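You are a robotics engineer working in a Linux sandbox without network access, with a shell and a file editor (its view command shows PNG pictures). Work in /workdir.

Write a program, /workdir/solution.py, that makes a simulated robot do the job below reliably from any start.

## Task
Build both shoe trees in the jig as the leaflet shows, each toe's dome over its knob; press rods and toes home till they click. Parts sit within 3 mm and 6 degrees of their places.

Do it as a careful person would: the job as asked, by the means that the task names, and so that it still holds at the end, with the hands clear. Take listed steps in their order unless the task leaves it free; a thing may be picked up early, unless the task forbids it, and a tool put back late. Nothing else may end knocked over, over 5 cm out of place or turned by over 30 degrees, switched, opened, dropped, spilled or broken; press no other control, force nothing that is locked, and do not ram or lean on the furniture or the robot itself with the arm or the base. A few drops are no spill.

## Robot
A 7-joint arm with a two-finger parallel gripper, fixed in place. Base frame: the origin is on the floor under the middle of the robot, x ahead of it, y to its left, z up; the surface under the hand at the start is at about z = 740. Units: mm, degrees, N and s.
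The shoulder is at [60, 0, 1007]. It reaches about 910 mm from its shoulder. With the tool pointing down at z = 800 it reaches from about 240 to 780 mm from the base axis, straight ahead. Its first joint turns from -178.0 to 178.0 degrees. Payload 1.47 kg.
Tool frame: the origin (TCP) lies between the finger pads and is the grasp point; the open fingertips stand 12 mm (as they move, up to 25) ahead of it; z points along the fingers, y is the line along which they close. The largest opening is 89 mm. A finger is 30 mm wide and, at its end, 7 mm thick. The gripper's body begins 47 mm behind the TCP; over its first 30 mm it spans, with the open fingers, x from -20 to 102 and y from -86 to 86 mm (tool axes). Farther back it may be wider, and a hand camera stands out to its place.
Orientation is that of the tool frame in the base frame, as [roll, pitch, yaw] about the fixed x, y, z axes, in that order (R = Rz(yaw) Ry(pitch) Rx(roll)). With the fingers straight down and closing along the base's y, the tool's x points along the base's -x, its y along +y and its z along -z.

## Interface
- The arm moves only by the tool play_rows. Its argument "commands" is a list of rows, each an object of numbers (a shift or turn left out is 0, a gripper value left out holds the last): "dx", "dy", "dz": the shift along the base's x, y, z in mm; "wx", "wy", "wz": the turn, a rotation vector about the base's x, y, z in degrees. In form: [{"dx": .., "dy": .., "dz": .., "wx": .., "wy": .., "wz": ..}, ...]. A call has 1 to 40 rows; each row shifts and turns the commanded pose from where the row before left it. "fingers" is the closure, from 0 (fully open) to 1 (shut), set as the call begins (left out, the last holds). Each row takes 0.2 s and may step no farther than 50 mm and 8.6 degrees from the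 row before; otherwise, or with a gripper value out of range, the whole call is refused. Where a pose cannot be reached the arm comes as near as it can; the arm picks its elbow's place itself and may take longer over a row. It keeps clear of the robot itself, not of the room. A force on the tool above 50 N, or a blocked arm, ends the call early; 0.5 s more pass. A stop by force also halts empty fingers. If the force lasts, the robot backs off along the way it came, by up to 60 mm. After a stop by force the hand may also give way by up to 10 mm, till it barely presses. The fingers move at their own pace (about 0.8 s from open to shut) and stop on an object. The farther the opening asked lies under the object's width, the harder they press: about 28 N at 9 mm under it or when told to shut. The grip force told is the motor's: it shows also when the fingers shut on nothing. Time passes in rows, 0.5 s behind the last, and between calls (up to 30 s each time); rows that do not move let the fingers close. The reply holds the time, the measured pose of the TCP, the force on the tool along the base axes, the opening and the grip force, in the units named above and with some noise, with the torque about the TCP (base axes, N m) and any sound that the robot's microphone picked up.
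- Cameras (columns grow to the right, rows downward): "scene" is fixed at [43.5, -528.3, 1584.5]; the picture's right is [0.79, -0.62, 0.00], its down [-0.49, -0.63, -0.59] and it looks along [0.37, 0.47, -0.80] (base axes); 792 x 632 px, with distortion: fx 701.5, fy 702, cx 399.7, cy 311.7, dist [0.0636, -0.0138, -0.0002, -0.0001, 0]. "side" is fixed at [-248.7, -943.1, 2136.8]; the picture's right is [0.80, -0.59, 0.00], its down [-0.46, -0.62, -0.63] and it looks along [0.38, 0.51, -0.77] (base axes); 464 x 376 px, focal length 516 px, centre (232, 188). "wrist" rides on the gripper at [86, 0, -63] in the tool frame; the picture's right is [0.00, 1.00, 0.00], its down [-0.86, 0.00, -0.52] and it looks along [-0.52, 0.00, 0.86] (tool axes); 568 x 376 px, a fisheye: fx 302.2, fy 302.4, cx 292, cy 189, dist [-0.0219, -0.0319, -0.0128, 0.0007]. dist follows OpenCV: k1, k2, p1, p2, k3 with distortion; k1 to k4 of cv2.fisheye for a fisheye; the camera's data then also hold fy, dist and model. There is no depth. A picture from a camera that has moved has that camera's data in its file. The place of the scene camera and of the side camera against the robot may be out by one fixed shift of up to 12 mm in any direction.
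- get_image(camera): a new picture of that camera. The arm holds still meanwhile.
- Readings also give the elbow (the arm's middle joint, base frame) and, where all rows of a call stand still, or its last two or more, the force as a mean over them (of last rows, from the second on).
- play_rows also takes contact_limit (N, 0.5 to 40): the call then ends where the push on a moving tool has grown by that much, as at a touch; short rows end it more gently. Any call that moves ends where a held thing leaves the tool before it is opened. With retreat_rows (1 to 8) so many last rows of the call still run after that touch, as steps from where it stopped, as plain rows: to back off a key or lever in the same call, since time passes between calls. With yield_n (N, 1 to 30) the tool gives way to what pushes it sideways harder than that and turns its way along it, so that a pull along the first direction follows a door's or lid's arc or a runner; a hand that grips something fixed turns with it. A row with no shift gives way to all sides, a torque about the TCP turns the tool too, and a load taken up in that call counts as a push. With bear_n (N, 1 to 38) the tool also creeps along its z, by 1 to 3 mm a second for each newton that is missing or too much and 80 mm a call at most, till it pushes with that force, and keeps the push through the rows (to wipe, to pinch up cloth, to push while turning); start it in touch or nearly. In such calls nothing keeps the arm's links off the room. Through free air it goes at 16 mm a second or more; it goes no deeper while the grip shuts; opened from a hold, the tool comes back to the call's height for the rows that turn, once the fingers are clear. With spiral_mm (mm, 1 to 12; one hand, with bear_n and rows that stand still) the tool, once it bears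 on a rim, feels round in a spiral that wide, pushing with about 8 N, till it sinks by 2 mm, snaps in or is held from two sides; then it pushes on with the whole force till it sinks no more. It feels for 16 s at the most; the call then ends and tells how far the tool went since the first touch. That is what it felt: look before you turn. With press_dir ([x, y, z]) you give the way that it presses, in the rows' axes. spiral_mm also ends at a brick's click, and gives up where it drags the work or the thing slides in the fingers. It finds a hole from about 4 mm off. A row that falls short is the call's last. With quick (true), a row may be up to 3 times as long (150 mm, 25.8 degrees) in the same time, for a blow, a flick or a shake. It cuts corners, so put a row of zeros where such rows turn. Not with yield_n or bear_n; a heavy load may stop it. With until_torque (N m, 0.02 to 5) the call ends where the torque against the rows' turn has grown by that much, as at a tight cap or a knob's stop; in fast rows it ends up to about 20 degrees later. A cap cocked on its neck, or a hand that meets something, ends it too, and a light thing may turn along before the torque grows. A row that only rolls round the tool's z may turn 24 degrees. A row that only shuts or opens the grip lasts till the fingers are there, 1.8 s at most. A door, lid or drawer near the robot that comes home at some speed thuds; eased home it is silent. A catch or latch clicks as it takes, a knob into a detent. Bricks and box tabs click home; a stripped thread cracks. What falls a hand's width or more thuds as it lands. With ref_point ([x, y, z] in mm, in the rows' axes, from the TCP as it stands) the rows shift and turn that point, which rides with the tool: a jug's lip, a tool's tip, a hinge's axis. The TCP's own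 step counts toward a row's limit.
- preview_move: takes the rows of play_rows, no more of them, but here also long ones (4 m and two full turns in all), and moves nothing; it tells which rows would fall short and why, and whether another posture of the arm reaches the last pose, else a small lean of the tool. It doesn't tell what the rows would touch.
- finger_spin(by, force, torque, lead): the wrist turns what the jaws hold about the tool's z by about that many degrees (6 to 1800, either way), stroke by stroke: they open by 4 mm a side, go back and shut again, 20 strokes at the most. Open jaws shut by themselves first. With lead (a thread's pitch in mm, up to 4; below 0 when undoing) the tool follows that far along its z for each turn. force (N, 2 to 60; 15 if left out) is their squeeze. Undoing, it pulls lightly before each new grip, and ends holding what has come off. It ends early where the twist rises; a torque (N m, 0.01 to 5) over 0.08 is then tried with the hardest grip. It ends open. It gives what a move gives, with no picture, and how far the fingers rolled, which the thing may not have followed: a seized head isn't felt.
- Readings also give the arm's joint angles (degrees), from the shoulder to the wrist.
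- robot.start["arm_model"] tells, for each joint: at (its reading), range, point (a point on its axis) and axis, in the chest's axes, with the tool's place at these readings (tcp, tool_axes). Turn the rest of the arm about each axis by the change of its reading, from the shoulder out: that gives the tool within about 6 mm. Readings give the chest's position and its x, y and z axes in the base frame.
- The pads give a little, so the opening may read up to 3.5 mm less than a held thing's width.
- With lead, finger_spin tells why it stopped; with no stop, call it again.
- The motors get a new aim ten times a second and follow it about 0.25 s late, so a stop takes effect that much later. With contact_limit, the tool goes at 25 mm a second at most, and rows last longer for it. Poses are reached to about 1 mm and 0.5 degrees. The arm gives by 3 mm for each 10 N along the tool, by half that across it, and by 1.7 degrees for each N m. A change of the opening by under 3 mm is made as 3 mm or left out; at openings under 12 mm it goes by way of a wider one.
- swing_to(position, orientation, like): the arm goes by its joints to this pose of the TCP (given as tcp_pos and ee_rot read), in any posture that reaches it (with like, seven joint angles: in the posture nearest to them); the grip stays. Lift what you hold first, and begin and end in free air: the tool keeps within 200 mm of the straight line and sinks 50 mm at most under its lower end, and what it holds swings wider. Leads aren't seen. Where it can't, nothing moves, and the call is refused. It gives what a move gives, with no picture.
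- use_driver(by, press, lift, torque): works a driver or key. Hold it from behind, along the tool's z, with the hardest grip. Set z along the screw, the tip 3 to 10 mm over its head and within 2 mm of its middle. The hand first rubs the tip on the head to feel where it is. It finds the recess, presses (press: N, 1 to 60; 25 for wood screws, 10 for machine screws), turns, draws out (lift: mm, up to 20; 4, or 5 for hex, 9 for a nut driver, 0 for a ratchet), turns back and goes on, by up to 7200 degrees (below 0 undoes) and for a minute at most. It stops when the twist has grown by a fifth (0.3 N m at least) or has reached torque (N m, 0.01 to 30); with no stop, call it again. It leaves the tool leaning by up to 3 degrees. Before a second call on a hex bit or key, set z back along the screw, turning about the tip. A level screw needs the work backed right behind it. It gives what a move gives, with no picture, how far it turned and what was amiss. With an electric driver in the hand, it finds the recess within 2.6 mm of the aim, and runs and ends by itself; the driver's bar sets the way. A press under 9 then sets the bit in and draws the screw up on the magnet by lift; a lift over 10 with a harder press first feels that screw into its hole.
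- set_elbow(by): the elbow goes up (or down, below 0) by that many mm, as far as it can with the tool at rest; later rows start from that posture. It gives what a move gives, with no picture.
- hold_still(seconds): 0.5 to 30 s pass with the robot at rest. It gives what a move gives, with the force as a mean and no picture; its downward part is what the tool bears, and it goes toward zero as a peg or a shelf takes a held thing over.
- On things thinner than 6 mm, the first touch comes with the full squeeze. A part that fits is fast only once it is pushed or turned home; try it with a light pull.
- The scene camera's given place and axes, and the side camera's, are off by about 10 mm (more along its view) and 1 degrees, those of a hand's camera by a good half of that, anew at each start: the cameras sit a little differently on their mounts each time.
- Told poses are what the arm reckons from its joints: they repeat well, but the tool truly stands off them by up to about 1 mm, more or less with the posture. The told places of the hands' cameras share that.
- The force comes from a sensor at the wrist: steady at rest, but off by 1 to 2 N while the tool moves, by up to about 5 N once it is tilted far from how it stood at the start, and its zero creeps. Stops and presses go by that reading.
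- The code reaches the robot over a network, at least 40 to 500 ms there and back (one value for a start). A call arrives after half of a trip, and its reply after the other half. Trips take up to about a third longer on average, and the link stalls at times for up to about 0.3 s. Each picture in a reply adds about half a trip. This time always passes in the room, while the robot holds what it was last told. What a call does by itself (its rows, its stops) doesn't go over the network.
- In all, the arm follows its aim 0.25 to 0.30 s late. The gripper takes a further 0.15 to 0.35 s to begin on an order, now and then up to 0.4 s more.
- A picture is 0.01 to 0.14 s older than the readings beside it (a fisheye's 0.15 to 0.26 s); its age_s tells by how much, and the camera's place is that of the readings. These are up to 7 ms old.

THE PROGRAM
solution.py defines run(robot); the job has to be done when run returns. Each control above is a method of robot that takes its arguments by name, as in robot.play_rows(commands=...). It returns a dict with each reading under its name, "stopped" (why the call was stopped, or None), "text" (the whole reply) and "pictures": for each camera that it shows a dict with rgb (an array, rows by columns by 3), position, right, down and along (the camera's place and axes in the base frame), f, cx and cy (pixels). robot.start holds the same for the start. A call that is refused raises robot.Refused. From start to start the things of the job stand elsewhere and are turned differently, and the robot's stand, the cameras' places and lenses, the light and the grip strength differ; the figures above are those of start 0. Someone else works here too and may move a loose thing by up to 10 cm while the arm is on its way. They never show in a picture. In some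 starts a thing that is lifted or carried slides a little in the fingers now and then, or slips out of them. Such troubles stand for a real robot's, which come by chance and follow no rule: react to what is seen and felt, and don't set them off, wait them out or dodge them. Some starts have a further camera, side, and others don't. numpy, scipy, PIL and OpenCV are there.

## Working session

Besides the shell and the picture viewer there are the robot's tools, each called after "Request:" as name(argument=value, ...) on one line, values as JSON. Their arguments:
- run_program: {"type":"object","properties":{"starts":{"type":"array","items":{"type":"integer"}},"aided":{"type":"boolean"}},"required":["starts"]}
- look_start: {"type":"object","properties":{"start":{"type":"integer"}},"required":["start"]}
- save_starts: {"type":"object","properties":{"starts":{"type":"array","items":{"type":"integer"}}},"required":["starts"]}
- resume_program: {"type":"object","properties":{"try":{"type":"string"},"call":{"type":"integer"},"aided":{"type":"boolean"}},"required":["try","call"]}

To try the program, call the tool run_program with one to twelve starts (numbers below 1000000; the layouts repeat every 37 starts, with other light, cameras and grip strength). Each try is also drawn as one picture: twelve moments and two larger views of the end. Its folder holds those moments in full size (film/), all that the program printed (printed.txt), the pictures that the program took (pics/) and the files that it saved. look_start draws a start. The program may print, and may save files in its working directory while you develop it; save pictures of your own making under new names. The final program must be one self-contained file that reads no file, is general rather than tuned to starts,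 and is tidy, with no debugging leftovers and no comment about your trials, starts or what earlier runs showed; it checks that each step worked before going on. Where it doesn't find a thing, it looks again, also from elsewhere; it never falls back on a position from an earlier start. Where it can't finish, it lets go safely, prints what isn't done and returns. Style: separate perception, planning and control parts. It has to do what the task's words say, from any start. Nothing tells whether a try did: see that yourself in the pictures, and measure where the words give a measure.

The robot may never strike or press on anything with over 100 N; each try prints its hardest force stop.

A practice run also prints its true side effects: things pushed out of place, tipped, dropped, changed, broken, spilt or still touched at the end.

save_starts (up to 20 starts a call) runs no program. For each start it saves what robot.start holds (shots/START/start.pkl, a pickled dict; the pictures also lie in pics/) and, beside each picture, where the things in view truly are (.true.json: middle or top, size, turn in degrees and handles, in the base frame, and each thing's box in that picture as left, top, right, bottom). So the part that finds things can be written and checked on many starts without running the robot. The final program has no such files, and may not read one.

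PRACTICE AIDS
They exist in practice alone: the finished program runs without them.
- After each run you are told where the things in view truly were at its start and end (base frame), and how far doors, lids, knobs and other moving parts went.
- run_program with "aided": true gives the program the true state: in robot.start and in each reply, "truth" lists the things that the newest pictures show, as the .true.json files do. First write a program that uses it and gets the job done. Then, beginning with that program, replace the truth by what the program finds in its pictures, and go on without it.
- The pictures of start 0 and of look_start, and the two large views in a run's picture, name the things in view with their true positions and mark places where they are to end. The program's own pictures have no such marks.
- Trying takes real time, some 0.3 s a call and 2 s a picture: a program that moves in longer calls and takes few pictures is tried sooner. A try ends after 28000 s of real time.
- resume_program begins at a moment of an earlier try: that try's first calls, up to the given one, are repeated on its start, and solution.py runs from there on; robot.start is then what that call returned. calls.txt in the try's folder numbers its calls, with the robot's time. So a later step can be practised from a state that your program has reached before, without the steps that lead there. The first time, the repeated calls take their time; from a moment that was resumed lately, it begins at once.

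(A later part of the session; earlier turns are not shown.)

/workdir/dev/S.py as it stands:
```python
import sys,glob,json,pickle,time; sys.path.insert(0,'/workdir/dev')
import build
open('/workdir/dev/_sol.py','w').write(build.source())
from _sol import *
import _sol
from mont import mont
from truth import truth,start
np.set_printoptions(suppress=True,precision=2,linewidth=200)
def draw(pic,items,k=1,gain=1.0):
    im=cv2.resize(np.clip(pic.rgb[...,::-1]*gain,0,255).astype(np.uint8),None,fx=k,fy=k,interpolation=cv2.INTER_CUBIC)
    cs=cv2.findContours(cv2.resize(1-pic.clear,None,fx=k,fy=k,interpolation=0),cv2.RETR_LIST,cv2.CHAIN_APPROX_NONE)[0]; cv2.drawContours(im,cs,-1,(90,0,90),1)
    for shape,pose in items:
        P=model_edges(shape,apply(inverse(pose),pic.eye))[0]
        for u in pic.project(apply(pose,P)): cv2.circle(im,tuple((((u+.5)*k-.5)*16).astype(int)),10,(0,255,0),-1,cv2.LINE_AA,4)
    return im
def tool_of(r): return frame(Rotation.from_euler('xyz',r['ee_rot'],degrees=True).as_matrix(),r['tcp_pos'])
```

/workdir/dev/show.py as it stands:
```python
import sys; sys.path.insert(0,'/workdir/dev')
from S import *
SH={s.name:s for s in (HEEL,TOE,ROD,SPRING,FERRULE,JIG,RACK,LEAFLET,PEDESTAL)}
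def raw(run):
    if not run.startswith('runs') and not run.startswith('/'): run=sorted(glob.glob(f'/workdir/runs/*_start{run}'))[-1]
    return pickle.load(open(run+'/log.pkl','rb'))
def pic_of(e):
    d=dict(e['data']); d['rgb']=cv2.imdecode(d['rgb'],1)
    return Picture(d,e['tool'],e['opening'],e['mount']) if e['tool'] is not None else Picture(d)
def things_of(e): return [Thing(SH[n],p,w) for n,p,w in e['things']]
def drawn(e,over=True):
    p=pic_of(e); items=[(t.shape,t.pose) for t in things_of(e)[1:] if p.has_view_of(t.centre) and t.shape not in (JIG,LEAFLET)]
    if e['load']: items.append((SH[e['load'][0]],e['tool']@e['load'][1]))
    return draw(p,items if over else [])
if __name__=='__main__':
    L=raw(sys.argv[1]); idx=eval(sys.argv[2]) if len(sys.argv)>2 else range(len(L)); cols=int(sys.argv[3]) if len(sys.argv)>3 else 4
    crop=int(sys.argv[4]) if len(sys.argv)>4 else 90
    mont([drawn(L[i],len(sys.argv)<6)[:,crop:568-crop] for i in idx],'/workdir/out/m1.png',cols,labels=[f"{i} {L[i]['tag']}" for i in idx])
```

Request:
run_program(starts=[1,3,14,22,24,29,7,10], aided=true)

```text
start 1: the program ran to its end; ended at 1011 s after 632 calls; force stops 0; side effects: none; picture: runs/016_start1/film.png
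truly, at the start (base frame, mm): heel block middle [541.0, 117.0, 775.0], turned 173.0 degrees; coil spring middle [633.0, -269.0, 790.0], turned 88.0 degrees; spring ferrule middle [555.0, -146.0, 746.0], turned 156.0 degrees; coil spring middle [632.0, -309.0, 790.0], turned 88.0 degrees; spring ferrule middle [643.0, -211.0, 746.0], turned -139.0 degrees; heel block middle [576.0, 284.0, 775.0], turned -168.0 degrees; coil spring middle [631.0, -349.0, 790.0], turned 88.0 degrees; spring ferrule middle [552.0, -321.0, 746.0], turned -114.0 degrees; coil spring middle [630.0, -389.0, 790.0], turned 88.0 degrees; spring ferrule middle [579.0, -391.0, 746.0], turned 67.0 degrees; brass rod middle [681.0, -270.0, 799.0], turned 88.0 degrees; brass rod middle [680.0, -310.0, 799.0], turned 88.0 degrees; toe block middle [773.0, 370.0, 755.0], turned -157.0 degrees; brass rod middle [679.0, -350.0, 799.0], turned 88.0 degrees; brass rod middle [678.0, -390.0, 799.0], turned 88.0 degrees; toe block middle [764.0, 110.0, 755.0], turned -6.0 degrees
truly, at the end (base frame, mm): heel block middle [641.0, 26.0, 791.0], turned -91.0 degrees; coil spring middle [651.0, -111.0, 848.0], turned 102.0 degrees; spring ferrule middle [650.0, 12.0, 877.0], turned -159.0 degrees; coil spring middle [650.0, 11.0, 848.0], turned 136.0 degrees; spring ferrule middle [651.0, 39.0, 877.0], turned -94.0 degrees; heel block middle [641.0, -125.0, 791.0], turned -91.0 degrees; coil spring middle [650.0, -139.0, 848.0], turned 111.0 degrees; coil spring middle [650.0, 39.0, 848.0], turned -26.0 degrees; brass rod middle [650.0, -139.0, 855.0], turned 180.0 degrees; brass rod middle [650.0, -111.0, 855.0], turned 1.0 degrees; toe block middle [773.0, 370.0, 755.0], turned -157.0 degrees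; brass rod middle [650.0, 12.0, 855.0], turned 105.0 degrees; brass rod middle [650.0, 40.0, 855.0], turned 15.0 degrees; toe block middle [648.0, -125.0, 946.0], turned -93.0 degrees; shoe tree jig middle [650.0, -50.0, 765.0], turned -90.0 degrees
Another try at a toe: it was not between the fingers.
Another try at a toe: it was not between the fingers.
Another try at a toe: it was not between the fingers.
Another try at a toe: it did not go in.
Another try at a toe: it did not go in.
Another try at a toe: it is not seen in its place.
Another try at a toe: none was found that the hand can take.
Another try at a toe: none was found that the hand can take.
Another try at a toe: none was found that the hand can take.
Another try at a toe: none was found that the hand can take.
Another try at a toe: none was found that the hand can take.
Another try at a toe: none was found that the hand can take.
Another try at a toe: none was found that the hand can take.
Stopped, as a toe could not be built in. Not done: the toes.

start 3: the program ran to its end; ended at 934 s after 412 calls; force stops 0; side effects: none; picture: runs/016_start3/film.png
truly, at the start (base frame, mm): heel block middle [129.0, 588.0, 775.0], turned -106.0 degrees; coil spring middle [560.0, 214.0, 790.0], turned 122.0 degrees; spring ferrule middle [282.0, 348.0, 746.0], turned 128.0 degrees; coil spring middle [582.0, 180.0, 790.0], turned 122.0 degrees; spring ferrule middle [451.0, 198.0, 746.0], turned -9.0 degrees; heel block middle [51.0, 510.0, 775.0], turned -1.0 degrees; coil spring middle [603.0, 146.0, 790.0], turned 122.0 degrees; spring ferrule middle [405.0, 142.0, 746.0], turned -68.0 degrees; coil spring middle [624.0, 112.0, 790.0], turned 122.0 degrees; spring ferrule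 middle [741.0, 376.0, 746.0], turned 157.0 degrees; brass rod middle [601.0, 239.0, 799.0], turned 122.0 degrees; brass rod middle [622.0, 205.0, 799.0], turned 122.0 degrees; toe block middle [329.0, 244.0, 755.0], turned -170.0 degrees; brass rod middle [644.0, 172.0, 799.0], turned 122.0 degrees; brass rod middle [665.0, 138.0, 799.0], turned 122.0 degrees; toe block middle [229.0, 425.0, 755.0], turned -43.0 degrees
truly, at the end (base frame, mm): heel block middle [364.0, 400.0, 791.0], turned -44.0 degrees; coil spring middle [469.0, 310.0, 848.0], turned -29.0 degrees; spring ferrule middle [381.0, 396.0, 877.0], turned -6.0 degrees; coil spring middle [381.0, 396.0, 848.0], turned -28.0 degrees; spring ferrule middle [469.0, 310.0, 877.0], turned -144.0 degrees; heel block middle [472.0, 294.0, 791.0], turned -45.0 degrees; coil spring middle [361.0, 416.0, 848.0], turned 0.0 degrees; spring ferrule middle [488.0, 290.0, 877.0], turned -23.0 degrees; coil spring middle [488.0, 291.0, 848.0], turned 151.0 degrees; brass rod middle [468.0, 310.0, 855.0], turned -15.0 degrees; brass rod middle [488.0, 291.0, 855.0], turned -14.0 degrees; toe block middle [476.0, 299.0, 946.0], turned -45.0 degrees; brass rod middle [381.0, 397.0, 855.0], turned 166.0 degrees; toe block middle [369.0, 405.0, 946.0], turned -45.0 degrees; shoe tree jig middle [424.0, 354.0, 765.0], turned -45.0 degrees; rod holder middle [612.0, 176.0, 760.0], turned -58.0 degrees
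Another try at a toe: there is no clear way.
Both shoe trees are built.

start 14: the program ran to its end; ended at 998 s after 520 calls; force stops 0; side effects: none; picture: runs/016_start14/film.png
truly, at the start (base frame, mm): heel block middle [71.0, 793.0, 775.0], turned 176.0 degrees; coil spring middle [489.0, 281.0, 790.0], turned 142.0 degrees; spring ferrule middle [373.0, 198.0, 746.0], turned -42.0 degrees; coil spring middle [521.0, 256.0, 790.0], turned 142.0 degrees; spring ferrule middle [631.0, 310.0, 746.0], turned 167.0 degrees; heel block middle [6.0, 618.0, 775.0], turned 93.0 degrees; coil spring middle [552.0, 232.0, 790.0], turned 142.0 degrees; spring ferrule middle [284.0, 276.0, 746.0], turned 130.0 degrees; coil spring middle [584.0, 207.0, 790.0], turned 142.0 degrees; spring ferrule middle [377.0, 244.0, 746.0], turned -130.0 degrees; brass rod middle [519.0, 319.0, 799.0], turned 142.0 degrees; brass rod middle [551.0, 294.0, 799.0], turned 142.0 degrees; toe block middle [146.0, 542.0, 755.0], turned 85.0 degrees; brass rod middle [582.0, 269.0, 799.0], turned 142.0 degrees; brass rod middle [613.0, 244.0, 799.0], turned 142.0 degrees; toe block middle [266.0, 695.0, 755.0], turned 105.0 degrees
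truly, at the end (base frame, mm): heel block middle [294.0, 471.0, 791.0], turned -47.0 degrees; coil spring middle [397.0, 382.0, 848.0], turned -22.0 degrees; spring ferrule middle [397.0, 382.0, 877.0], turned 16.0 degrees; coil spring middle [291.0, 488.0, 848.0], turned 179.0 degrees; spring ferrule middle [417.0, 362.0, 877.0], turned 31.0 degrees; heel block middle [400.0, 364.0, 791.0], turned -45.0 degrees; coil spring middle [310.0, 468.0, 848.0], turned -27.0 degrees; spring ferrule middle [291.0, 488.0, 877.0], turned 141.0 degrees; coil spring middle [417.0, 360.0, 848.0], turned -29.0 degrees; spring ferrule middle [310.0, 467.0, 877.0], turned 84.0 degrees; brass rod middle [310.0, 467.0, 855.0], turned 42.0 degrees; brass rod middle [417.0, 361.0, 855.0], turned -60.0 degrees; toe block middle [405.0, 369.0, 946.0], turned -46.0 degrees; brass rod middle [397.0, 381.0, 855.0], turned 0.0 degrees; brass rod middle [291.0, 488.0, 855.0], turned -1.0 degrees; toe block middle [164.0, 407.0, 763.0], turned 179.0 degrees
Another try at a heel: it slipped out of the fingers.
Another try at a toe: the arm did not get there (stopped in row 4: the held thing left the tool; the commanded pose is now the measured one).
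Another try at a toe: it is not where it was.
Another try at a toe: the arm did not get there (None).
Another try at a toe: the arm did not get there (None).
Another try at a toe: the arm did not get there (None).
Another try at a toe: it is not seen in its place.
Another try at a toe: none was found that the hand can take.
Another try at a toe: none was found that the hand can take.
Stopped, as a toe could not be built in. Not done: the toes.

start 22: the program ran to its end; ended at 803 s after 400 calls; force stops 0; side effects: none; picture: runs/016_start22/film.png
truly, at the start (base frame, mm): heel block middle [186.0, 521.0, 775.0], turned 99.0 degrees; coil spring middle [612.0, 249.0, 790.0], turned 113.0 degrees; spring ferrule middle [689.0, 355.0, 746.0], turned -167.0 degrees; coil spring middle [627.0, 213.0, 790.0], turned 113.0 degrees; spring ferrule middle [757.0, 258.0, 746.0], turned -143.0 degrees; heel block middle [238.0, 374.0, 775.0], turned 47.0 degrees; coil spring middle [643.0, 176.0, 790.0], turned 113.0 degrees; spring ferrule middle [414.0, 288.0, 746.0], turned -89.0 degrees; coil spring middle [658.0, 139.0, 790.0], turned 113.0 degrees; spring ferrule middle [354.0, 320.0, 746.0], turned 33.0 degrees; brass rod middle [656.0, 268.0, 799.0], turned 113.0 degrees; brass rod middle [672.0, 231.0, 799.0], turned 113.0 degrees; toe block middle [329.0, 581.0, 755.0], turned -86.0 degrees; brass rod middle [687.0, 194.0, 799.0], turned 113.0 degrees; brass rod middle [702.0, 157.0, 799.0], turned 113.0 degrees; toe block middle [167.0, 771.0, 755.0], turned 66.0 degrees
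truly, at the end (base frame, mm): heel block middle [506.0, 330.0, 791.0], turned -46.0 degrees; coil spring middle [418.0, 431.0, 848.0], turned -24.0 degrees; spring ferrule middle [418.0, 432.0, 877.0], turned 75.0 degrees; coil spring middle [503.0, 346.0, 848.0], turned -29.0 degrees; spring ferrule middle [397.0, 451.0, 877.0], turned -25.0 degrees; heel block middle [400.0, 435.0, 791.0], turned -43.0 degrees; coil spring middle [397.0, 451.0, 848.0], turned -17.0 degrees; spring ferrule middle [504.0, 346.0, 877.0], turned 119.0 degrees; coil spring middle [523.0, 326.0, 848.0], turned -29.0 degrees; spring ferrule middle [523.0, 326.0, 877.0], turned 63.0 degrees; brass rod middle [417.0, 432.0, 855.0], turned -119.0 degrees; brass rod middle [522.0, 326.0, 855.0], turned 149.0 degrees; toe block middle [511.0, 334.0, 946.0], turned -45.0 degrees; brass rod middle [503.0, 346.0, 855.0], turned -15.0 degrees; brass rod middle [397.0, 451.0, 855.0], turned -13.0 degrees; toe block middle [167.0, 771.0, 755.0], turned 66.0 degrees
Another try at a toe: none was found that the hand can take.
Another try at a toe: none was found that the hand can take.
Another try at a toe: none was found that the hand can take.
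Another try at a toe: none was found that the hand can take.
Another try at a toe: none was found that the hand can take.
Another try at a toe: none was found that the hand can take.
Another try at a toe: none was found that the hand can take.
Stopped, as a toe could not be built in. Not done: the toes.

start 24: the program ran to its end; ended at 810 s after 392 calls; force stops 0; side effects: none; picture: runs/016_start24/film.png
truly, at the start (base frame, mm): heel block middle [248.0, 544.0, 775.0], turned 59.0 degrees; coil spring middle [602.0, 264.0, 790.0], turned 144.0 degrees; spring ferrule middle [645.0, 500.0, 746.0], turned -19.0 degrees; coil spring middle [634.0, 240.0, 790.0], turned 144.0 degrees; spring ferrule middle [562.0, 128.0, 746.0], turned 17.0 degrees; heel block middle [336.0, 675.0, 775.0], turned -97.0 degrees; coil spring middle [667.0, 216.0, 790.0], turned 144.0 degrees; spring ferrule middle [633.0, 380.0, 746.0], turned -115.0 degrees; coil spring middle [699.0, 193.0, 790.0], turned 144.0 degrees; spring ferrule middle [503.0, 278.0, 746.0], turned -61.0 degrees; brass rod middle [631.0, 302.0, 799.0], turned 144.0 degrees; brass rod middle [663.0, 279.0, 799.0], turned 144.0 degrees; toe block middle [90.0, 506.0, 755.0], turned -2.0 degrees; brass rod middle [695.0, 255.0, 799.0], turned 144.0 degrees; brass rod middle [727.0, 231.0, 799.0], turned 144.0 degrees; toe block middle [250.0, 789.0, 755.0], turned -49.0 degrees
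truly, at the end (base frame, mm): heel block middle [471.0, 365.0, 791.0], turned -45.0 degrees; coil spring middle [381.0, 469.0, 848.0], turned 156.0 degrees; spring ferrule middle [361.0, 488.0, 877.0], turned 104.0 degrees; coil spring middle [361.0, 488.0, 848.0], turned -163.0 degrees; heel block middle [365.0, 471.0, 791.0], turned -45.0 degrees; coil spring middle [467.0, 382.0, 848.0], turned -25.0 degrees; spring ferrule middle [467.0, 382.0, 877.0], turned -61.0 degrees; coil spring middle [488.0, 362.0, 848.0], turned -24.0 degrees; spring ferrule middle [382.0, 468.0, 877.0], turned 105.0 degrees; brass rod middle [468.0, 381.0, 855.0], turned 0.0 degrees; brass rod middle [487.0, 361.0, 855.0], turned 0.0 degrees; toe block middle [476.0, 370.0, 946.0], turned -46.0 degrees; brass rod middle [382.0, 468.0, 855.0], turned 60.0 degrees; brass rod middle [362.0, 488.0, 855.0], turned 123.0 degrees; toe block middle [330.0, 792.0, 755.0], turned -70.0 degrees; shoe tree jig middle [424.0, 424.0, 765.0], turned -45.0 degrees
Another try at a toe: it is not where it was.
Another try at a toe: none was found that the hand can take.
Another try at a toe: none was found that the hand can take.
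Another try at a toe: none was found that the hand can take.
Another try at a toe: none was found that the hand can take.
Another try at a toe: none was found that the hand can take.
Another try at a toe: none was found that the hand can take.
Another try at a toe: none was found that the hand can take.
Stopped, as a toe could not be built in. Not done: the toes.

start 29: the program ran to its end; ended at 768 s after 414 calls; force stops 0; side effects: none; picture: runs/016_start29/film.png
truly, at the start (base frame, mm): heel block middle [149.0, 459.0, 775.0], turned -158.0 degrees; coil spring middle [658.0, 238.0, 790.0], turned 147.0 degrees; spring ferrule middle [309.0, 239.0, 746.0], turned -95.0 degrees; coil spring middle [692.0, 217.0, 790.0], turned 147.0 degrees; spring ferrule middle [550.0, 429.0, 746.0], turned -149.0 degrees; heel block middle [356.0, 577.0, 775.0], turned 78.0 degrees; coil spring middle [725.0, 195.0, 790.0], turned 147.0 degrees; spring ferrule middle [579.0, 354.0, 746.0], turned 144.0 degrees; coil spring middle [759.0, 174.0, 790.0], turned 147.0 degrees; spring ferrule middle [493.0, 114.0, 746.0], turned -152.0 degrees; brass rod middle [684.0, 279.0, 799.0], turned 147.0 degrees; brass rod middle [718.0, 257.0, 799.0], turned 147.0 degrees; toe block middle [41.0, 542.0, 755.0], turned 15.0 degrees; brass rod middle [751.0, 236.0, 799.0], turned 147.0 degrees; brass rod middle [785.0, 214.0, 799.0], turned 147.0 degrees; toe block middle [193.0, 609.0, 755.0], turned -104.0 degrees
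truly, at the end (base frame, mm): heel block middle [365.0, 400.0, 791.0], turned -44.0 degrees; coil spring middle [467.0, 311.0, 848.0], turned 18.0 degrees; spring ferrule middle [361.0, 417.0, 877.0], turned -20.0 degrees; coil spring middle [488.0, 291.0, 848.0], turned -27.0 degrees; heel block middle [471.0, 294.0, 791.0], turned -43.0 degrees; coil spring middle [382.0, 397.0, 848.0], turned -44.0 degrees; coil spring middle [361.0, 417.0, 848.0], turned 135.0 degrees; spring ferrule middle [488.0, 291.0, 877.0], turned 74.0 degrees; brass rod middle [488.0, 291.0, 855.0], turned -59.0 degrees; brass rod middle [467.0, 310.0, 855.0], turned -44.0 degrees; toe block middle [476.0, 299.0, 946.0], turned -43.0 degrees; brass rod middle [381.0, 397.0, 855.0], turned -105.0 degrees; brass rod middle [361.0, 417.0, 855.0], turned 122.0 degrees; toe block middle [370.0, 405.0, 946.0], turned -43.0 degrees; shoe tree jig middle [424.0, 354.0, 765.0], turned -45.0 degrees
Both shoe trees are built.

start 7: the program ran to its end; ended at 165 s after 91 calls; force stops 0; side effects: none; picture: runs/016_start7/film.png
truly, at the start (base frame, mm): heel block middle [558.0, 206.0, 775.0], turned 61.0 degrees; coil spring middle [434.0, -221.0, 790.0], turned 92.0 degrees; spring ferrule middle [302.0, 66.0, 746.0], turned -128.0 degrees; coil spring middle [436.0, -261.0, 790.0], turned 92.0 degrees; spring ferrule middle [378.0, -428.0, 746.0], turned 8.0 degrees; heel block middle [405.0, 343.0, 775.0], turned 9.0 degrees; coil spring middle [437.0, -301.0, 790.0], turned 92.0 degrees; spring ferrule middle [276.0, -290.0, 746.0], turned 92.0 degrees; coil spring middle [439.0, -341.0, 790.0], turned 92.0 degrees; spring ferrule middle [340.0, -70.0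, 746.0], turned -172.0 degrees; brass rod middle [482.0, -219.0, 799.0], turned 92.0 degrees; brass rod middle [484.0, -259.0, 799.0], turned 92.0 degrees; toe block middle [362.0, 243.0, 755.0], turned 92.0 degrees; brass rod middle [485.0, -299.0, 799.0], turned 92.0 degrees; brass rod middle [487.0, -339.0, 799.0], turned 92.0 degrees; toe block middle [416.0, 475.0, 755.0], turned 35.0 degrees
truly, at the end (base frame, mm): heel block middle [441.0, -76.0, 791.0], turned -90.0 degrees; coil spring middle [434.0, -221.0, 790.0], turned 92.0 degrees; spring ferrule middle [302.0, 66.0, 746.0], turned -128.0 degrees; coil spring middle [436.0, -261.0, 790.0], turned 92.0 degrees; spring ferrule middle [378.0, -428.0, 746.0], turned 8.0 degrees; heel block middle [442.0, 302.0, 760.0], turned 31.0 degrees; coil spring middle [437.0, -301.0, 790.0], turned 92.0 degrees; spring ferrule middle [276.0, -290.0, 746.0], turned 92.0 degrees; coil spring middle [439.0, -341.0, 790.0], turned 92.0 degrees; spring ferrule middle [340.0, -70.0, 746.0], turned -172.0 degrees; brass rod middle [482.0, -219.0, 799.0], turned 92.0 degrees; brass rod middle [484.0, -259.0, 799.0], turned 92.0 degrees; toe block middle [362.0, 243.0, 755.0], turned 92.0 degrees; brass rod middle [485.0, -299.0, 799.0], turned 92.0 degrees; brass rod middle [487.0, -339.0, 799.0], turned 92.0 degrees; toe block middle [416.0, 475.0, 755.0], turned 35.0 degrees
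Another try at a heel: it slipped out of the fingers.
Another try at a heel: none was found that the hand can take.
Another try at a heel: none was found that the hand can take.
Another try at a heel: none was found that the hand can take.
Another try at a heel: none was found that the hand can take.
Another try at a heel: none was found that the hand can take.
Another try at a heel: none was found that the hand can take.
Another try at a heel: none was found that the hand can take.
Stopped, as a heel could not be built in. Not done: the heels, rods, springs, ferrules, toes.

start 10: the program ran to its end; ended at 847 s after 439 calls; force stops 0; side effects: none; picture: runs/016_start10/film.png
truly, at the start (base frame, mm): heel block middle [619.0, 440.0, 775.0], turned -23.0 degrees; coil spring middle [567.0, 77.0, 790.0], turned 169.0 degrees; spring ferrule middle [404.0, 304.0, 746.0], turned 32.0 degrees; coil spring middle [606.0, 69.0, 790.0], turned 169.0 degrees; spring ferrule middle [733.0, 297.0, 746.0], turned 77.0 degrees; heel block middle [324.0, 442.0, 775.0], turned 123.0 degrees; coil spring middle [645.0, 62.0, 790.0], turned 169.0 degrees; spring ferrule middle [778.0, 188.0, 746.0], turned -76.0 degrees; coil spring middle [684.0, 54.0, 790.0], turned 169.0 degrees; spring ferrule middle [726.0, -16.0, 746.0], turned -40.0 degrees; brass rod middle [576.0, 124.0, 799.0], turned 169.0 degrees; brass rod middle [616.0, 117.0, 799.0], turned 169.0 degrees; toe block middle [178.0, 528.0, 755.0], turned -114.0 degrees; brass rod middle [655.0, 109.0, 799.0], turned 169.0 degrees; brass rod middle [694.0, 101.0, 799.0], turned 169.0 degrees; toe block middle [383.0, 604.0, 755.0], turned -1.0 degrees
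truly, at the end (base frame, mm): heel block middle [542.0, 294.0, 791.0], turned -45.0 degrees; coil spring middle [452.0, 397.0, 848.0], turned 45.0 degrees; coil spring middle [559.0, 290.0, 848.0], turned -29.0 degrees; heel block middle [436.0, 400.0, 791.0], turned -45.0 degrees; coil spring middle [539.0, 310.0, 848.0], turned 151.0 degrees; coil spring middle [433.0, 417.0, 848.0], turned 44.0 degrees; brass rod middle [452.0, 397.0, 855.0], turned 75.0 degrees; brass rod middle [558.0, 291.0, 855.0], turned -166.0 degrees; toe block middle [441.0, 405.0, 946.0], turned -47.0 degrees; brass rod middle [539.0, 311.0, 855.0], turned 46.0 degrees; brass rod middle [433.0, 417.0, 855.0], turned 45.0 degrees; toe block middle [547.0, 299.0, 946.0], turned -46.0 degrees; shoe tree jig middle [495.0, 354.0, 765.0], turned -45.0 degrees
Both shoe trees are built.
```

```bash
cd /workdir; cat > dev/tr.sh <<'EOF'
#!/bin/bash
# tr.sh START FROM_TIME [TO_TIME]
d=$(ls -d runs/*_start$1 | tail -1); awk -v a=$2 -v b=${3:-99999} '$1>=a && $1<=b' $d/trace.txt | grep -v "press<\|take_stock" | sed 's/stopped in row [0-9]*: //; s/; the commanded pose is now the measured one//; s/  */ /g' | cut -c1-${W:-150}
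EOF
chmod +x dev/tr.sh; grep -n "approach toe" runs/016_start1/trace.txt | head -2; dev/tr.sh 1 640 | head -75
```

```text
222:545 approach toe [763.2 109.6 753.2] cost 7.1 final False w 77 z [ 0.   0.8 -0.6]
223:551   #82 confirm<approach toe [ 0.3 -0.4 -0.3  0.3 -0.2  0.   0.1] 1.0 300
640 set_opening<take [768.4 134. 771.7] F [1.1 0. 0.7] w 78.4 
642 truth-est(tool) [-0.9 0.4 -0.5] tilt 103 103.2
642 #96 inspect<take toe [-0.1 0.3 0.1 -0.4 0.1 0. 0.3] 0.89 445
642 put_down [584.9 164.5 773.5] [-0. -1. -0.2] z [-0.2 -0.2 -1. ]
650 truth-est(tool) [ 0.3 -0.2 -0.8] tilt 104 103.7
650 #97 inspect<put_down toe [-0.6 -0. -0. 0.2 0.4 0.2 0.4] 0.89 445
655 feel<put_down [585.3 201.2 772.8] F [-0.9 0.8 0.1] w 78.4 TOUCH 
658 approach toe [585.1 225.3 756.3] cost 4.8 final False w 77 z [ 0. -0.6 -0.8]
663 #98 confirm<approach toe [-2.3 0.8 -2.1 -0.1 -6.5 0.3 0.1] 0.99 324
669 #99 confirm<take toe [-0. -0.2 0.1 -0.1 0. -0.1 0.1] 0.75 241
671 set_opening<take [580.7 224.4 770.2] F [-1.6 0.6 -0.2] w 75.9 
673 truth-est(tool) [0.1 0.2 0.5] tilt 103 103.4
673 #100 inspect<take toe [-0.2 0.2 0.7 0.2 -0.3 -0.3 0.1] 0.91 215
673 put_down [557.7 426.5 740. ] [ 0. -0. 1.] z [ 0.8 -0.5 -0.3]
680 truth-est(tool) [ 1.6 -0.6 -0. ] tilt 0 0.2
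680 #101 inspect<put_down toe [ 0.2 0. 0.1 0.1 -0. -0.1 0. ] 0.89 217
686 feel<put_down [547.2 434. 796.8] F [1.2 0. 0.2] w 75.9 TOUCH 
689 approach toe [560.3 425.6 803. ] cost 0.0 final True w 74 z [ 0. 0. -1.]
698 #102 confirm<approach toe [ 0.3 0.6 -0.7 -0. 0. -0.1 -0. ] 0.99 298
704 #103 confirm<take toe [ 0. 0.1 -0.3 -0.3 -0.1 0.1 0.2] 0.96 389
707 set_opening<take [551.7 431.5 822.1] F [0.2 0.6 0.2] w 71.5 
709 truth-est(tool) [-0.3 1. -0. ] tilt 0 0.2
709 #104 inspect<take toe [ 0.2 0.5 0.2 0.2 -0.2 -0.1 0.3] 0.99 322
716 truth-est(tool) [-0.1 -0.9 -0.7] tilt 0 0.4
716 #105 inspect<insert toe [-0. 0.1 -0.1 -0.1 -0.1 0.1 0.3] 0.96 321
718 feel<insert [ 658.1 -125. 998.4] F [0. 0.6 0.5] w 71.5 TOUCH 
720 truth-est(tool) [ 0.1 -0.5 -0.8] tilt 1 0.2
720 #106 inspect<insert toe [-0.1 0. -0.2 -0.2 -1. 0.1 0.3] 0.96 321
723 feel<insert [ 657.1 -123.6 998.5] F [ 0.3 0.7 -0.8] w 71.5 TOUCH 
724 truth-est(tool) [ 0.3 -0.5 -1. ] tilt 1 0.3
724 #107 inspect<insert toe [-0.1 0. -0.2 0. -1. -0.1 0.3] 0.96 323
727 feel<insert [ 657.7 -125.3 998.4] F [ 0. 0.5 -0.6] w 71.5 TOUCH 
728 truth-est(tool) [-0.6 -0.4 -0.4] tilt 2 0.4
728 #108 inspect<insert toe [-0.1 0.1 -0.3 -0.2 -1.9 -0.1 0.3] 0.97 326
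732 feel<insert [ 655.8 -124.5 998.1] F [0.4 0.7 0.3] w 71.5 TOUCH 
733 truth-est(tool) [-0.6 -0.1 -1.1] tilt 2 0.5
733 #109 inspect<insert toe [-0.1 0. -0.4 -0.2 -1.9 -0. 0.3] 0.97 325
736 feel<insert [ 654.9 -127.2 998.1] F [0.5 0.1 0.6] w 71.5 TOUCH 
737 truth-est(tool) [ 0.3 -0.6 -0.8] tilt 0 0.2
737 #110 inspect<insert toe [-0.1 0. 0. -0.1 -0.7 -0.1 0.3] 0.95 326
740 feel<insert [ 655.9 -122.1 998. ] F [0.4 0.2 0.4] w 71.5 TOUCH 
742 truth-est(tool) [-0.1 -0.8 -0.9] tilt 1 0.2
742 #111 inspect<insert toe [ 0. -0. -0.3 -0.1 -0.9 0. 0.3] 0.96 328
745 feel<insert [ 658.5 -125.1 997.5] F [ 0.5 0.4 -0.6] w 71.3 TOUCH 
746 truth-est(tool) [-0.4 -0.4 -0.5] tilt 2 0.4
746 #112 inspect<insert toe [-0.1 0.1 -0.2 -0.2 -2.1 -0.3 0.3] 0.95 327
749 feel<insert [ 651.2 -124.6 998. ] F [0.5 0.1 0.5] w 71.3 TOUCH 
751 truth-est(tool) [ 0.2 -1.1 -1.1] tilt 1 0.3
751 #113 inspect<insert toe [-0. -0. -0.3 -0.1 -0.9 0. 0.3] 0.94 330
754 feel<insert [ 656.7 -126.3 997.4] F [0.5 0.3 0.5] w 71.3 TOUCH 
755 truth-est(tool) [ 0.3 -0.4 -0.5] tilt 1 0.4
755 #114 inspect<insert toe [-0. 0. -0.3 -0.1 -1.7 -0. 0.3] 0.95 330
758 feel<insert [ 651.7 -127. 997.6] F [0.6 0.5 0.8] w 71.3 TOUCH 
760 truth-est(tool) [ 0.3 -0.7 -0.3] tilt 1 0.7
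760 #115 inspect<insert toe [ 0. 0. -0.2 -0.1 -0.7 -0. 0.3] 0.95 331
763 feel<insert [ 651.4 -122.3 997.8] F [1.1 0. 0.6] w 71.3 TOUCH 
764 truth-est(tool) [ 0.1 -0.7 -0.5] tilt 0 0.2
764 #116 inspect<insert toe [-0. 0. -0.1 -0. -0.4 -0. 0.3] 0.92 331
767 feel<insert [ 656.2 -122.9 996.9] F [1.2 0. 1. ] w 71.3 TOUCH 
768 ## Another try at a toe: it did not go in.
773 truth-est(tool) [ 0. -0.3 -0.7] tilt 1 0.1
773 #117 inspect<insert toe [-0. 0. -0.4 -0.2 -2. -0.1 0.3] 0.94 332
776 feel<insert [ 653.3 -125.1 997.2] F [1. 0.2 0.9] w 71.3 TOUCH 
778 truth-est(tool) [ 0.4 -0.5 -0.3] tilt 1 0.5
778 #118 inspect<insert toe [ 0. 0. -0.2 -0.1 -0.9 -0. 0.3] 0.92 331
781 feel<insert [ 652.3 -124.6 997.1] F [ 0.9 0.2 -0.1] w 71.3 TOUCH 
782 truth-est(tool) [-0. -0.1 -0.1] tilt 1 0.2
782 #119 inspect<insert toe [ 0. 0. -0.4 -0.2 -1.6 -0.1 0.3] 0.91 337
785 feel<insert [ 654.8 -125.1 996.7] F [0.8 0.1 0.6] w 71.3 TOUCH 
786 truth-est(tool) [ 0.3 -1. -0.2] tilt 1 0.4
786 #120 inspect<insert toe [ 0.1 -0. -0.4 -0.2 -1.7 0. 0.3] 0.91 344
790 feel<insert [ 649.3 -124.5 997. ] F [1.2 0. 1. ] w 71.3 TOUCH 
791 truth-est(tool) [ 0.4 -0.4 0. ] tilt 0 0.3
791 #121 inspect<insert toe [ 0. -0. -0.1 0. -0.4 -0.1 0.2] 0.9 343
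794 feel<insert [ 652.2 -126.9 996.2] F [ 0.9 0.4 -0.1] w 71.3 TOUCH 
```

```bash
cd /workdir && dev/tr.sh 1 380 545 | grep -v "approach\|take" | head -40; python3 dev/show.py 1 "[65,66,70,71,105,106,-8,-7]" 4 90 x
```

```text
389 truth-est(tool) [-1.5 1.4 -0.9] tilt 0 0.5
398 truth-est(tool) [-0.7 0.5 -0.4] tilt 1 0.4
398 #60 inspect<insert spring [ 0. 0. 0. 0. -0. 0. -0.2] 0.74 22
398 #60 confirm<insert heel [ 0.4 -0.7 0. -0. -0. -0.1 0. ] 0.94 71
410 feel<insert [650.7 39.5 873.9] F [-0.5 0.4 0.9] w 13.1 TOUCH 
410 inserted [ 0.5 -0.5 0.2] w 13.1 tilt 0.4
413 #61 confirm<stands spring [ 0.2 -0.3 0.1 -0.1 0. 0. -0.1] 0.85 55
429 truth-est(tool) [0.5 0.5 0.1] tilt 0 0.1
434 truth-est(tool) [-0.3 -0. -0.1] tilt 0 0.4
434 #65 inspect<insert ferrule [ 0.1 -0.1 0.1 0. 0. -0. 0. ] 0.65 19
434 #65 confirm<insert heel [-0.7 0.1 -0. 0. -0. -0.9 -0.1] 0.87 75
444 feel<insert [ 649.2 -137.8 897.2] F [0.1 0.4 1. ] w 14.7 TOUCH 
444 inserted [0.1 0.1 0.6] w 14.7 tilt 0.3
447 #66 confirm<stands ferrule [ 0.2 0.6 0.8 0. 0. -0. -0.2] 0.96 29
462 truth-est(tool) [-0.3 -0.3 0.2] tilt 0 0.0
466 truth-est(tool) [-0.2 -0.4 -0.1] tilt 0 0.5
466 #70 inspect<insert ferrule [-0. 0. -0. -0. -0. 0. -0.1] 0.98 20
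466 #70 confirm<insert heel [-0.3 -0.1 -0. 0. -0. -0. -0. ] 0.85 80
476 feel<insert [ 650.8 -110.9 896.6] F [-0.7 0.4 1.2] w 15.6 TOUCH 
476 inserted [-0.2 -0.6 0.5] w 15.6 tilt 0.3
479 #71 confirm<stands ferrule [ 0.4 0.1 0.2 -0. -0. -0. -0.1] 0.99 29
493 truth-est(tool) [-0.1 -0. 0.2] tilt 0 0.6
497 truth-est(tool) [-0.6 -0.3 -1. ] tilt 0 0.3
497 #75 inspect<insert ferrule [ 0. 0.1 0. 0. 0. -0. -0. ] 0.96 18
497 #75 confirm<insert heel [ 0.3 1.1 -0. -0. -0. 0. -0.1] 0.93 76
507 feel<insert [650.3 11.8 896.9] F [-0.2 0.5 1.1] w 14.7 TOUCH 
507 inserted [-0.3 0. 0. ] w 14.7 tilt 0.4
510 #76 confirm<stands ferrule [ 0.1 0. 0. -0. -0. 0. -0. ] 0.99 29
527 truth-est(tool) [ 0.5 -0.4 -0.5] tilt 0 0.0
532 truth-est(tool) [ 0.3 0.2 -0.1] tilt 0 0.1
532 #80 inspect<insert ferrule [ 0.1 0. 0.1 -0. 0. 0. 0. ] 0.73 20
532 #80 confirm<insert heel [-0.3 -0.8 0. -0. 0. -0. 0. ] 0.97 77
542 feel<insert [650.2 39.2 896.8] F [-0.3 0.7 1.1] w 16.1 TOUCH 
542 inserted [ 0.2 -0.4 0.3] w 16.1 tilt 0.1
545 #81 confirm<stands ferrule [ 0.5 -0. -0. 0. -0. 0. -0.1] 0.94 29
```

View /workdir/out/m1.png

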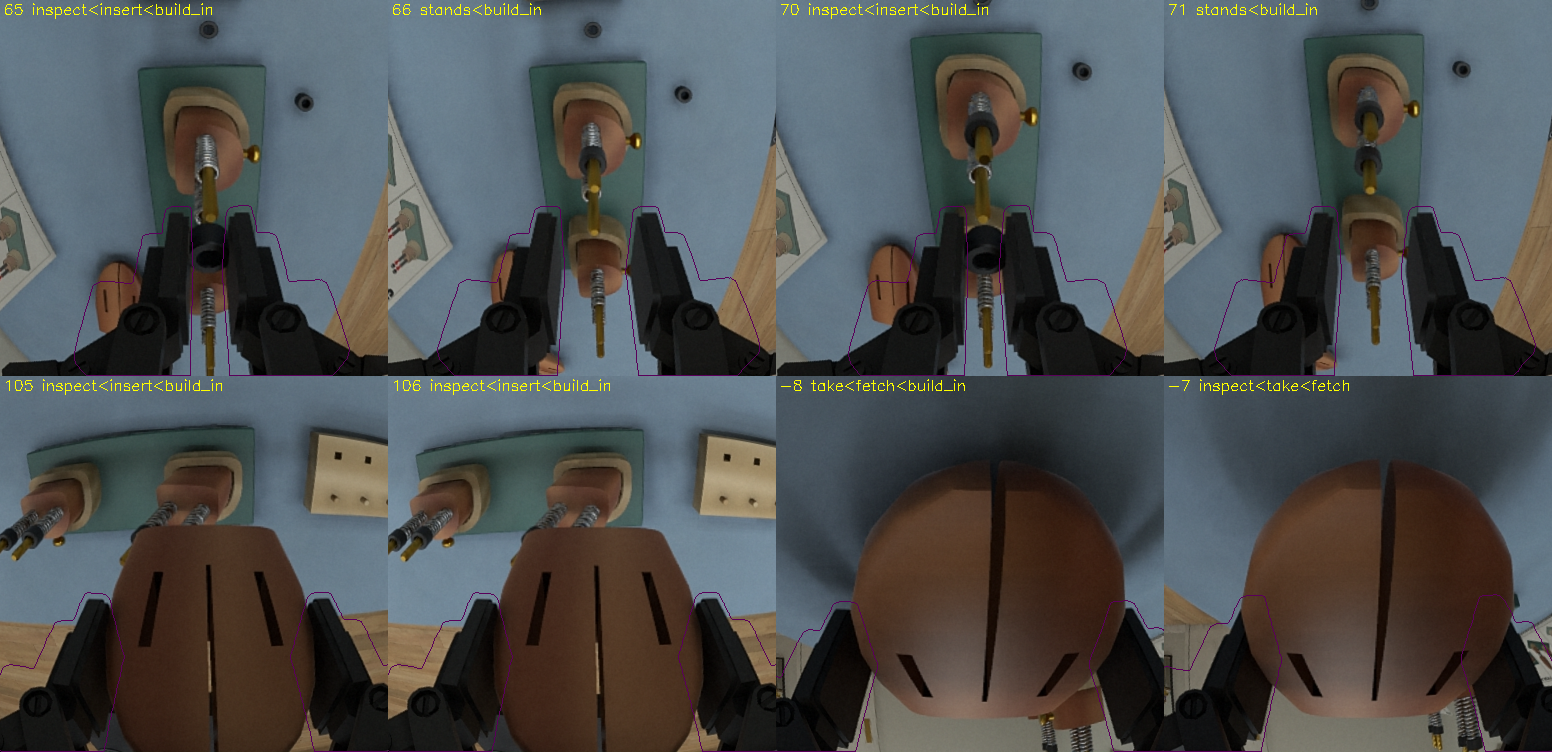

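```bash
cd /workdir && dev/tr.sh 1 545 642 | grep -v truth; python3 dev/show.py 1 "[82,83,84,85,86,87,88,90,91,92,94,95]" 4 40
```

```text
545 #81 confirm<stands ferrule [ 0.5 -0. -0. 0. -0. 0. -0.1] 0.94 29
545 approach toe [763.2 109.6 753.2] cost 7.1 final False w 77 z [ 0. 0.8 -0.6]
551 #82 confirm<approach toe [ 0.3 -0.4 -0.3 0.3 -0.2 0. 0.1] 1.0 300
555 feel<take [776.5 66.4 815.5] F [3.8 1.1 0.9] w 88.3 the arm was blocked (forearm on something outside) 
556 #83 confirm<take toe [ 0.5 0.1 0.4 0.1 -0. 0. 0.3] 1.0 305
558 ## Another try at a toe: it was not between the fingers.
571 explain toe [763.5 109.5 752.8] [ 0.1 -1. -0.2] 0.97
571 approach toe [763.5 109.5 752.8] cost 7.0 final False w 77 z [ 0. 0.8 -0.6]
576 #86 confirm<approach toe [ 0.4 0.3 -0.5 0.6 -0.3 -0. 0.1] 1.0 300
581 feel<take [778.9 72.5 793.4] F [3.8 0.8 1.2] w 88.3 the arm was blocked (forearm on something outside) 
582 #87 confirm<take toe [-0. -0.4 1.3 0.1 -0. -0.1 0.3] 0.99 334
584 ## Another try at a toe: it was not between the fingers.
597 explain toe [763.3 108.8 753.6] [ 0.1 -1. -0.2] 0.98
597 approach toe [763.3 108.8 753.6] cost 7.2 final False w 77 z [ 0. 0.8 -0.6]
602 #90 confirm<approach toe [ 0.2 0.6 -0.9 -0.1 -0.2 0. 0.1] 1.0 299
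607 feel<take [778.6 76.5 794.1] F [4. 0.8 1.2] w 88.3 the arm was blocked (forearm on something outside) 
608 #91 confirm<take toe [-0. -0. 1. 0.1 -0. 0. 0.3] 0.99 337
610 ## Another try at a toe: it was not between the fingers.
624 explain toe [763.3 109.6 753.2] [ 0.1 -1. -0.2] 0.98
624 approach toe [763.3 109.6 753.2] cost 10.4 final False w 77 z [ 0.1 0.2 -1. ]
632 #94 confirm<approach toe [ 0.6 -0.2 1. 0.5 -0.5 -0.1 0.2] 1.0 319
638 #95 confirm<take toe [ 0.2 -0. 0.2 0.1 0.1 -0. 0.2] 0.86 453
640 set_opening<take [768.4 134. 771.7] F [1.1 0. 0.7] w 78.4 
642 #96 inspect<take toe [-0.1 0.3 0.1 -0.4 0.1 0. 0.3] 0.89 445
642 put_down [584.9 164.5 773.5] [-0. -1. -0.2] z [-0.2 -0.2 -1. ]
```

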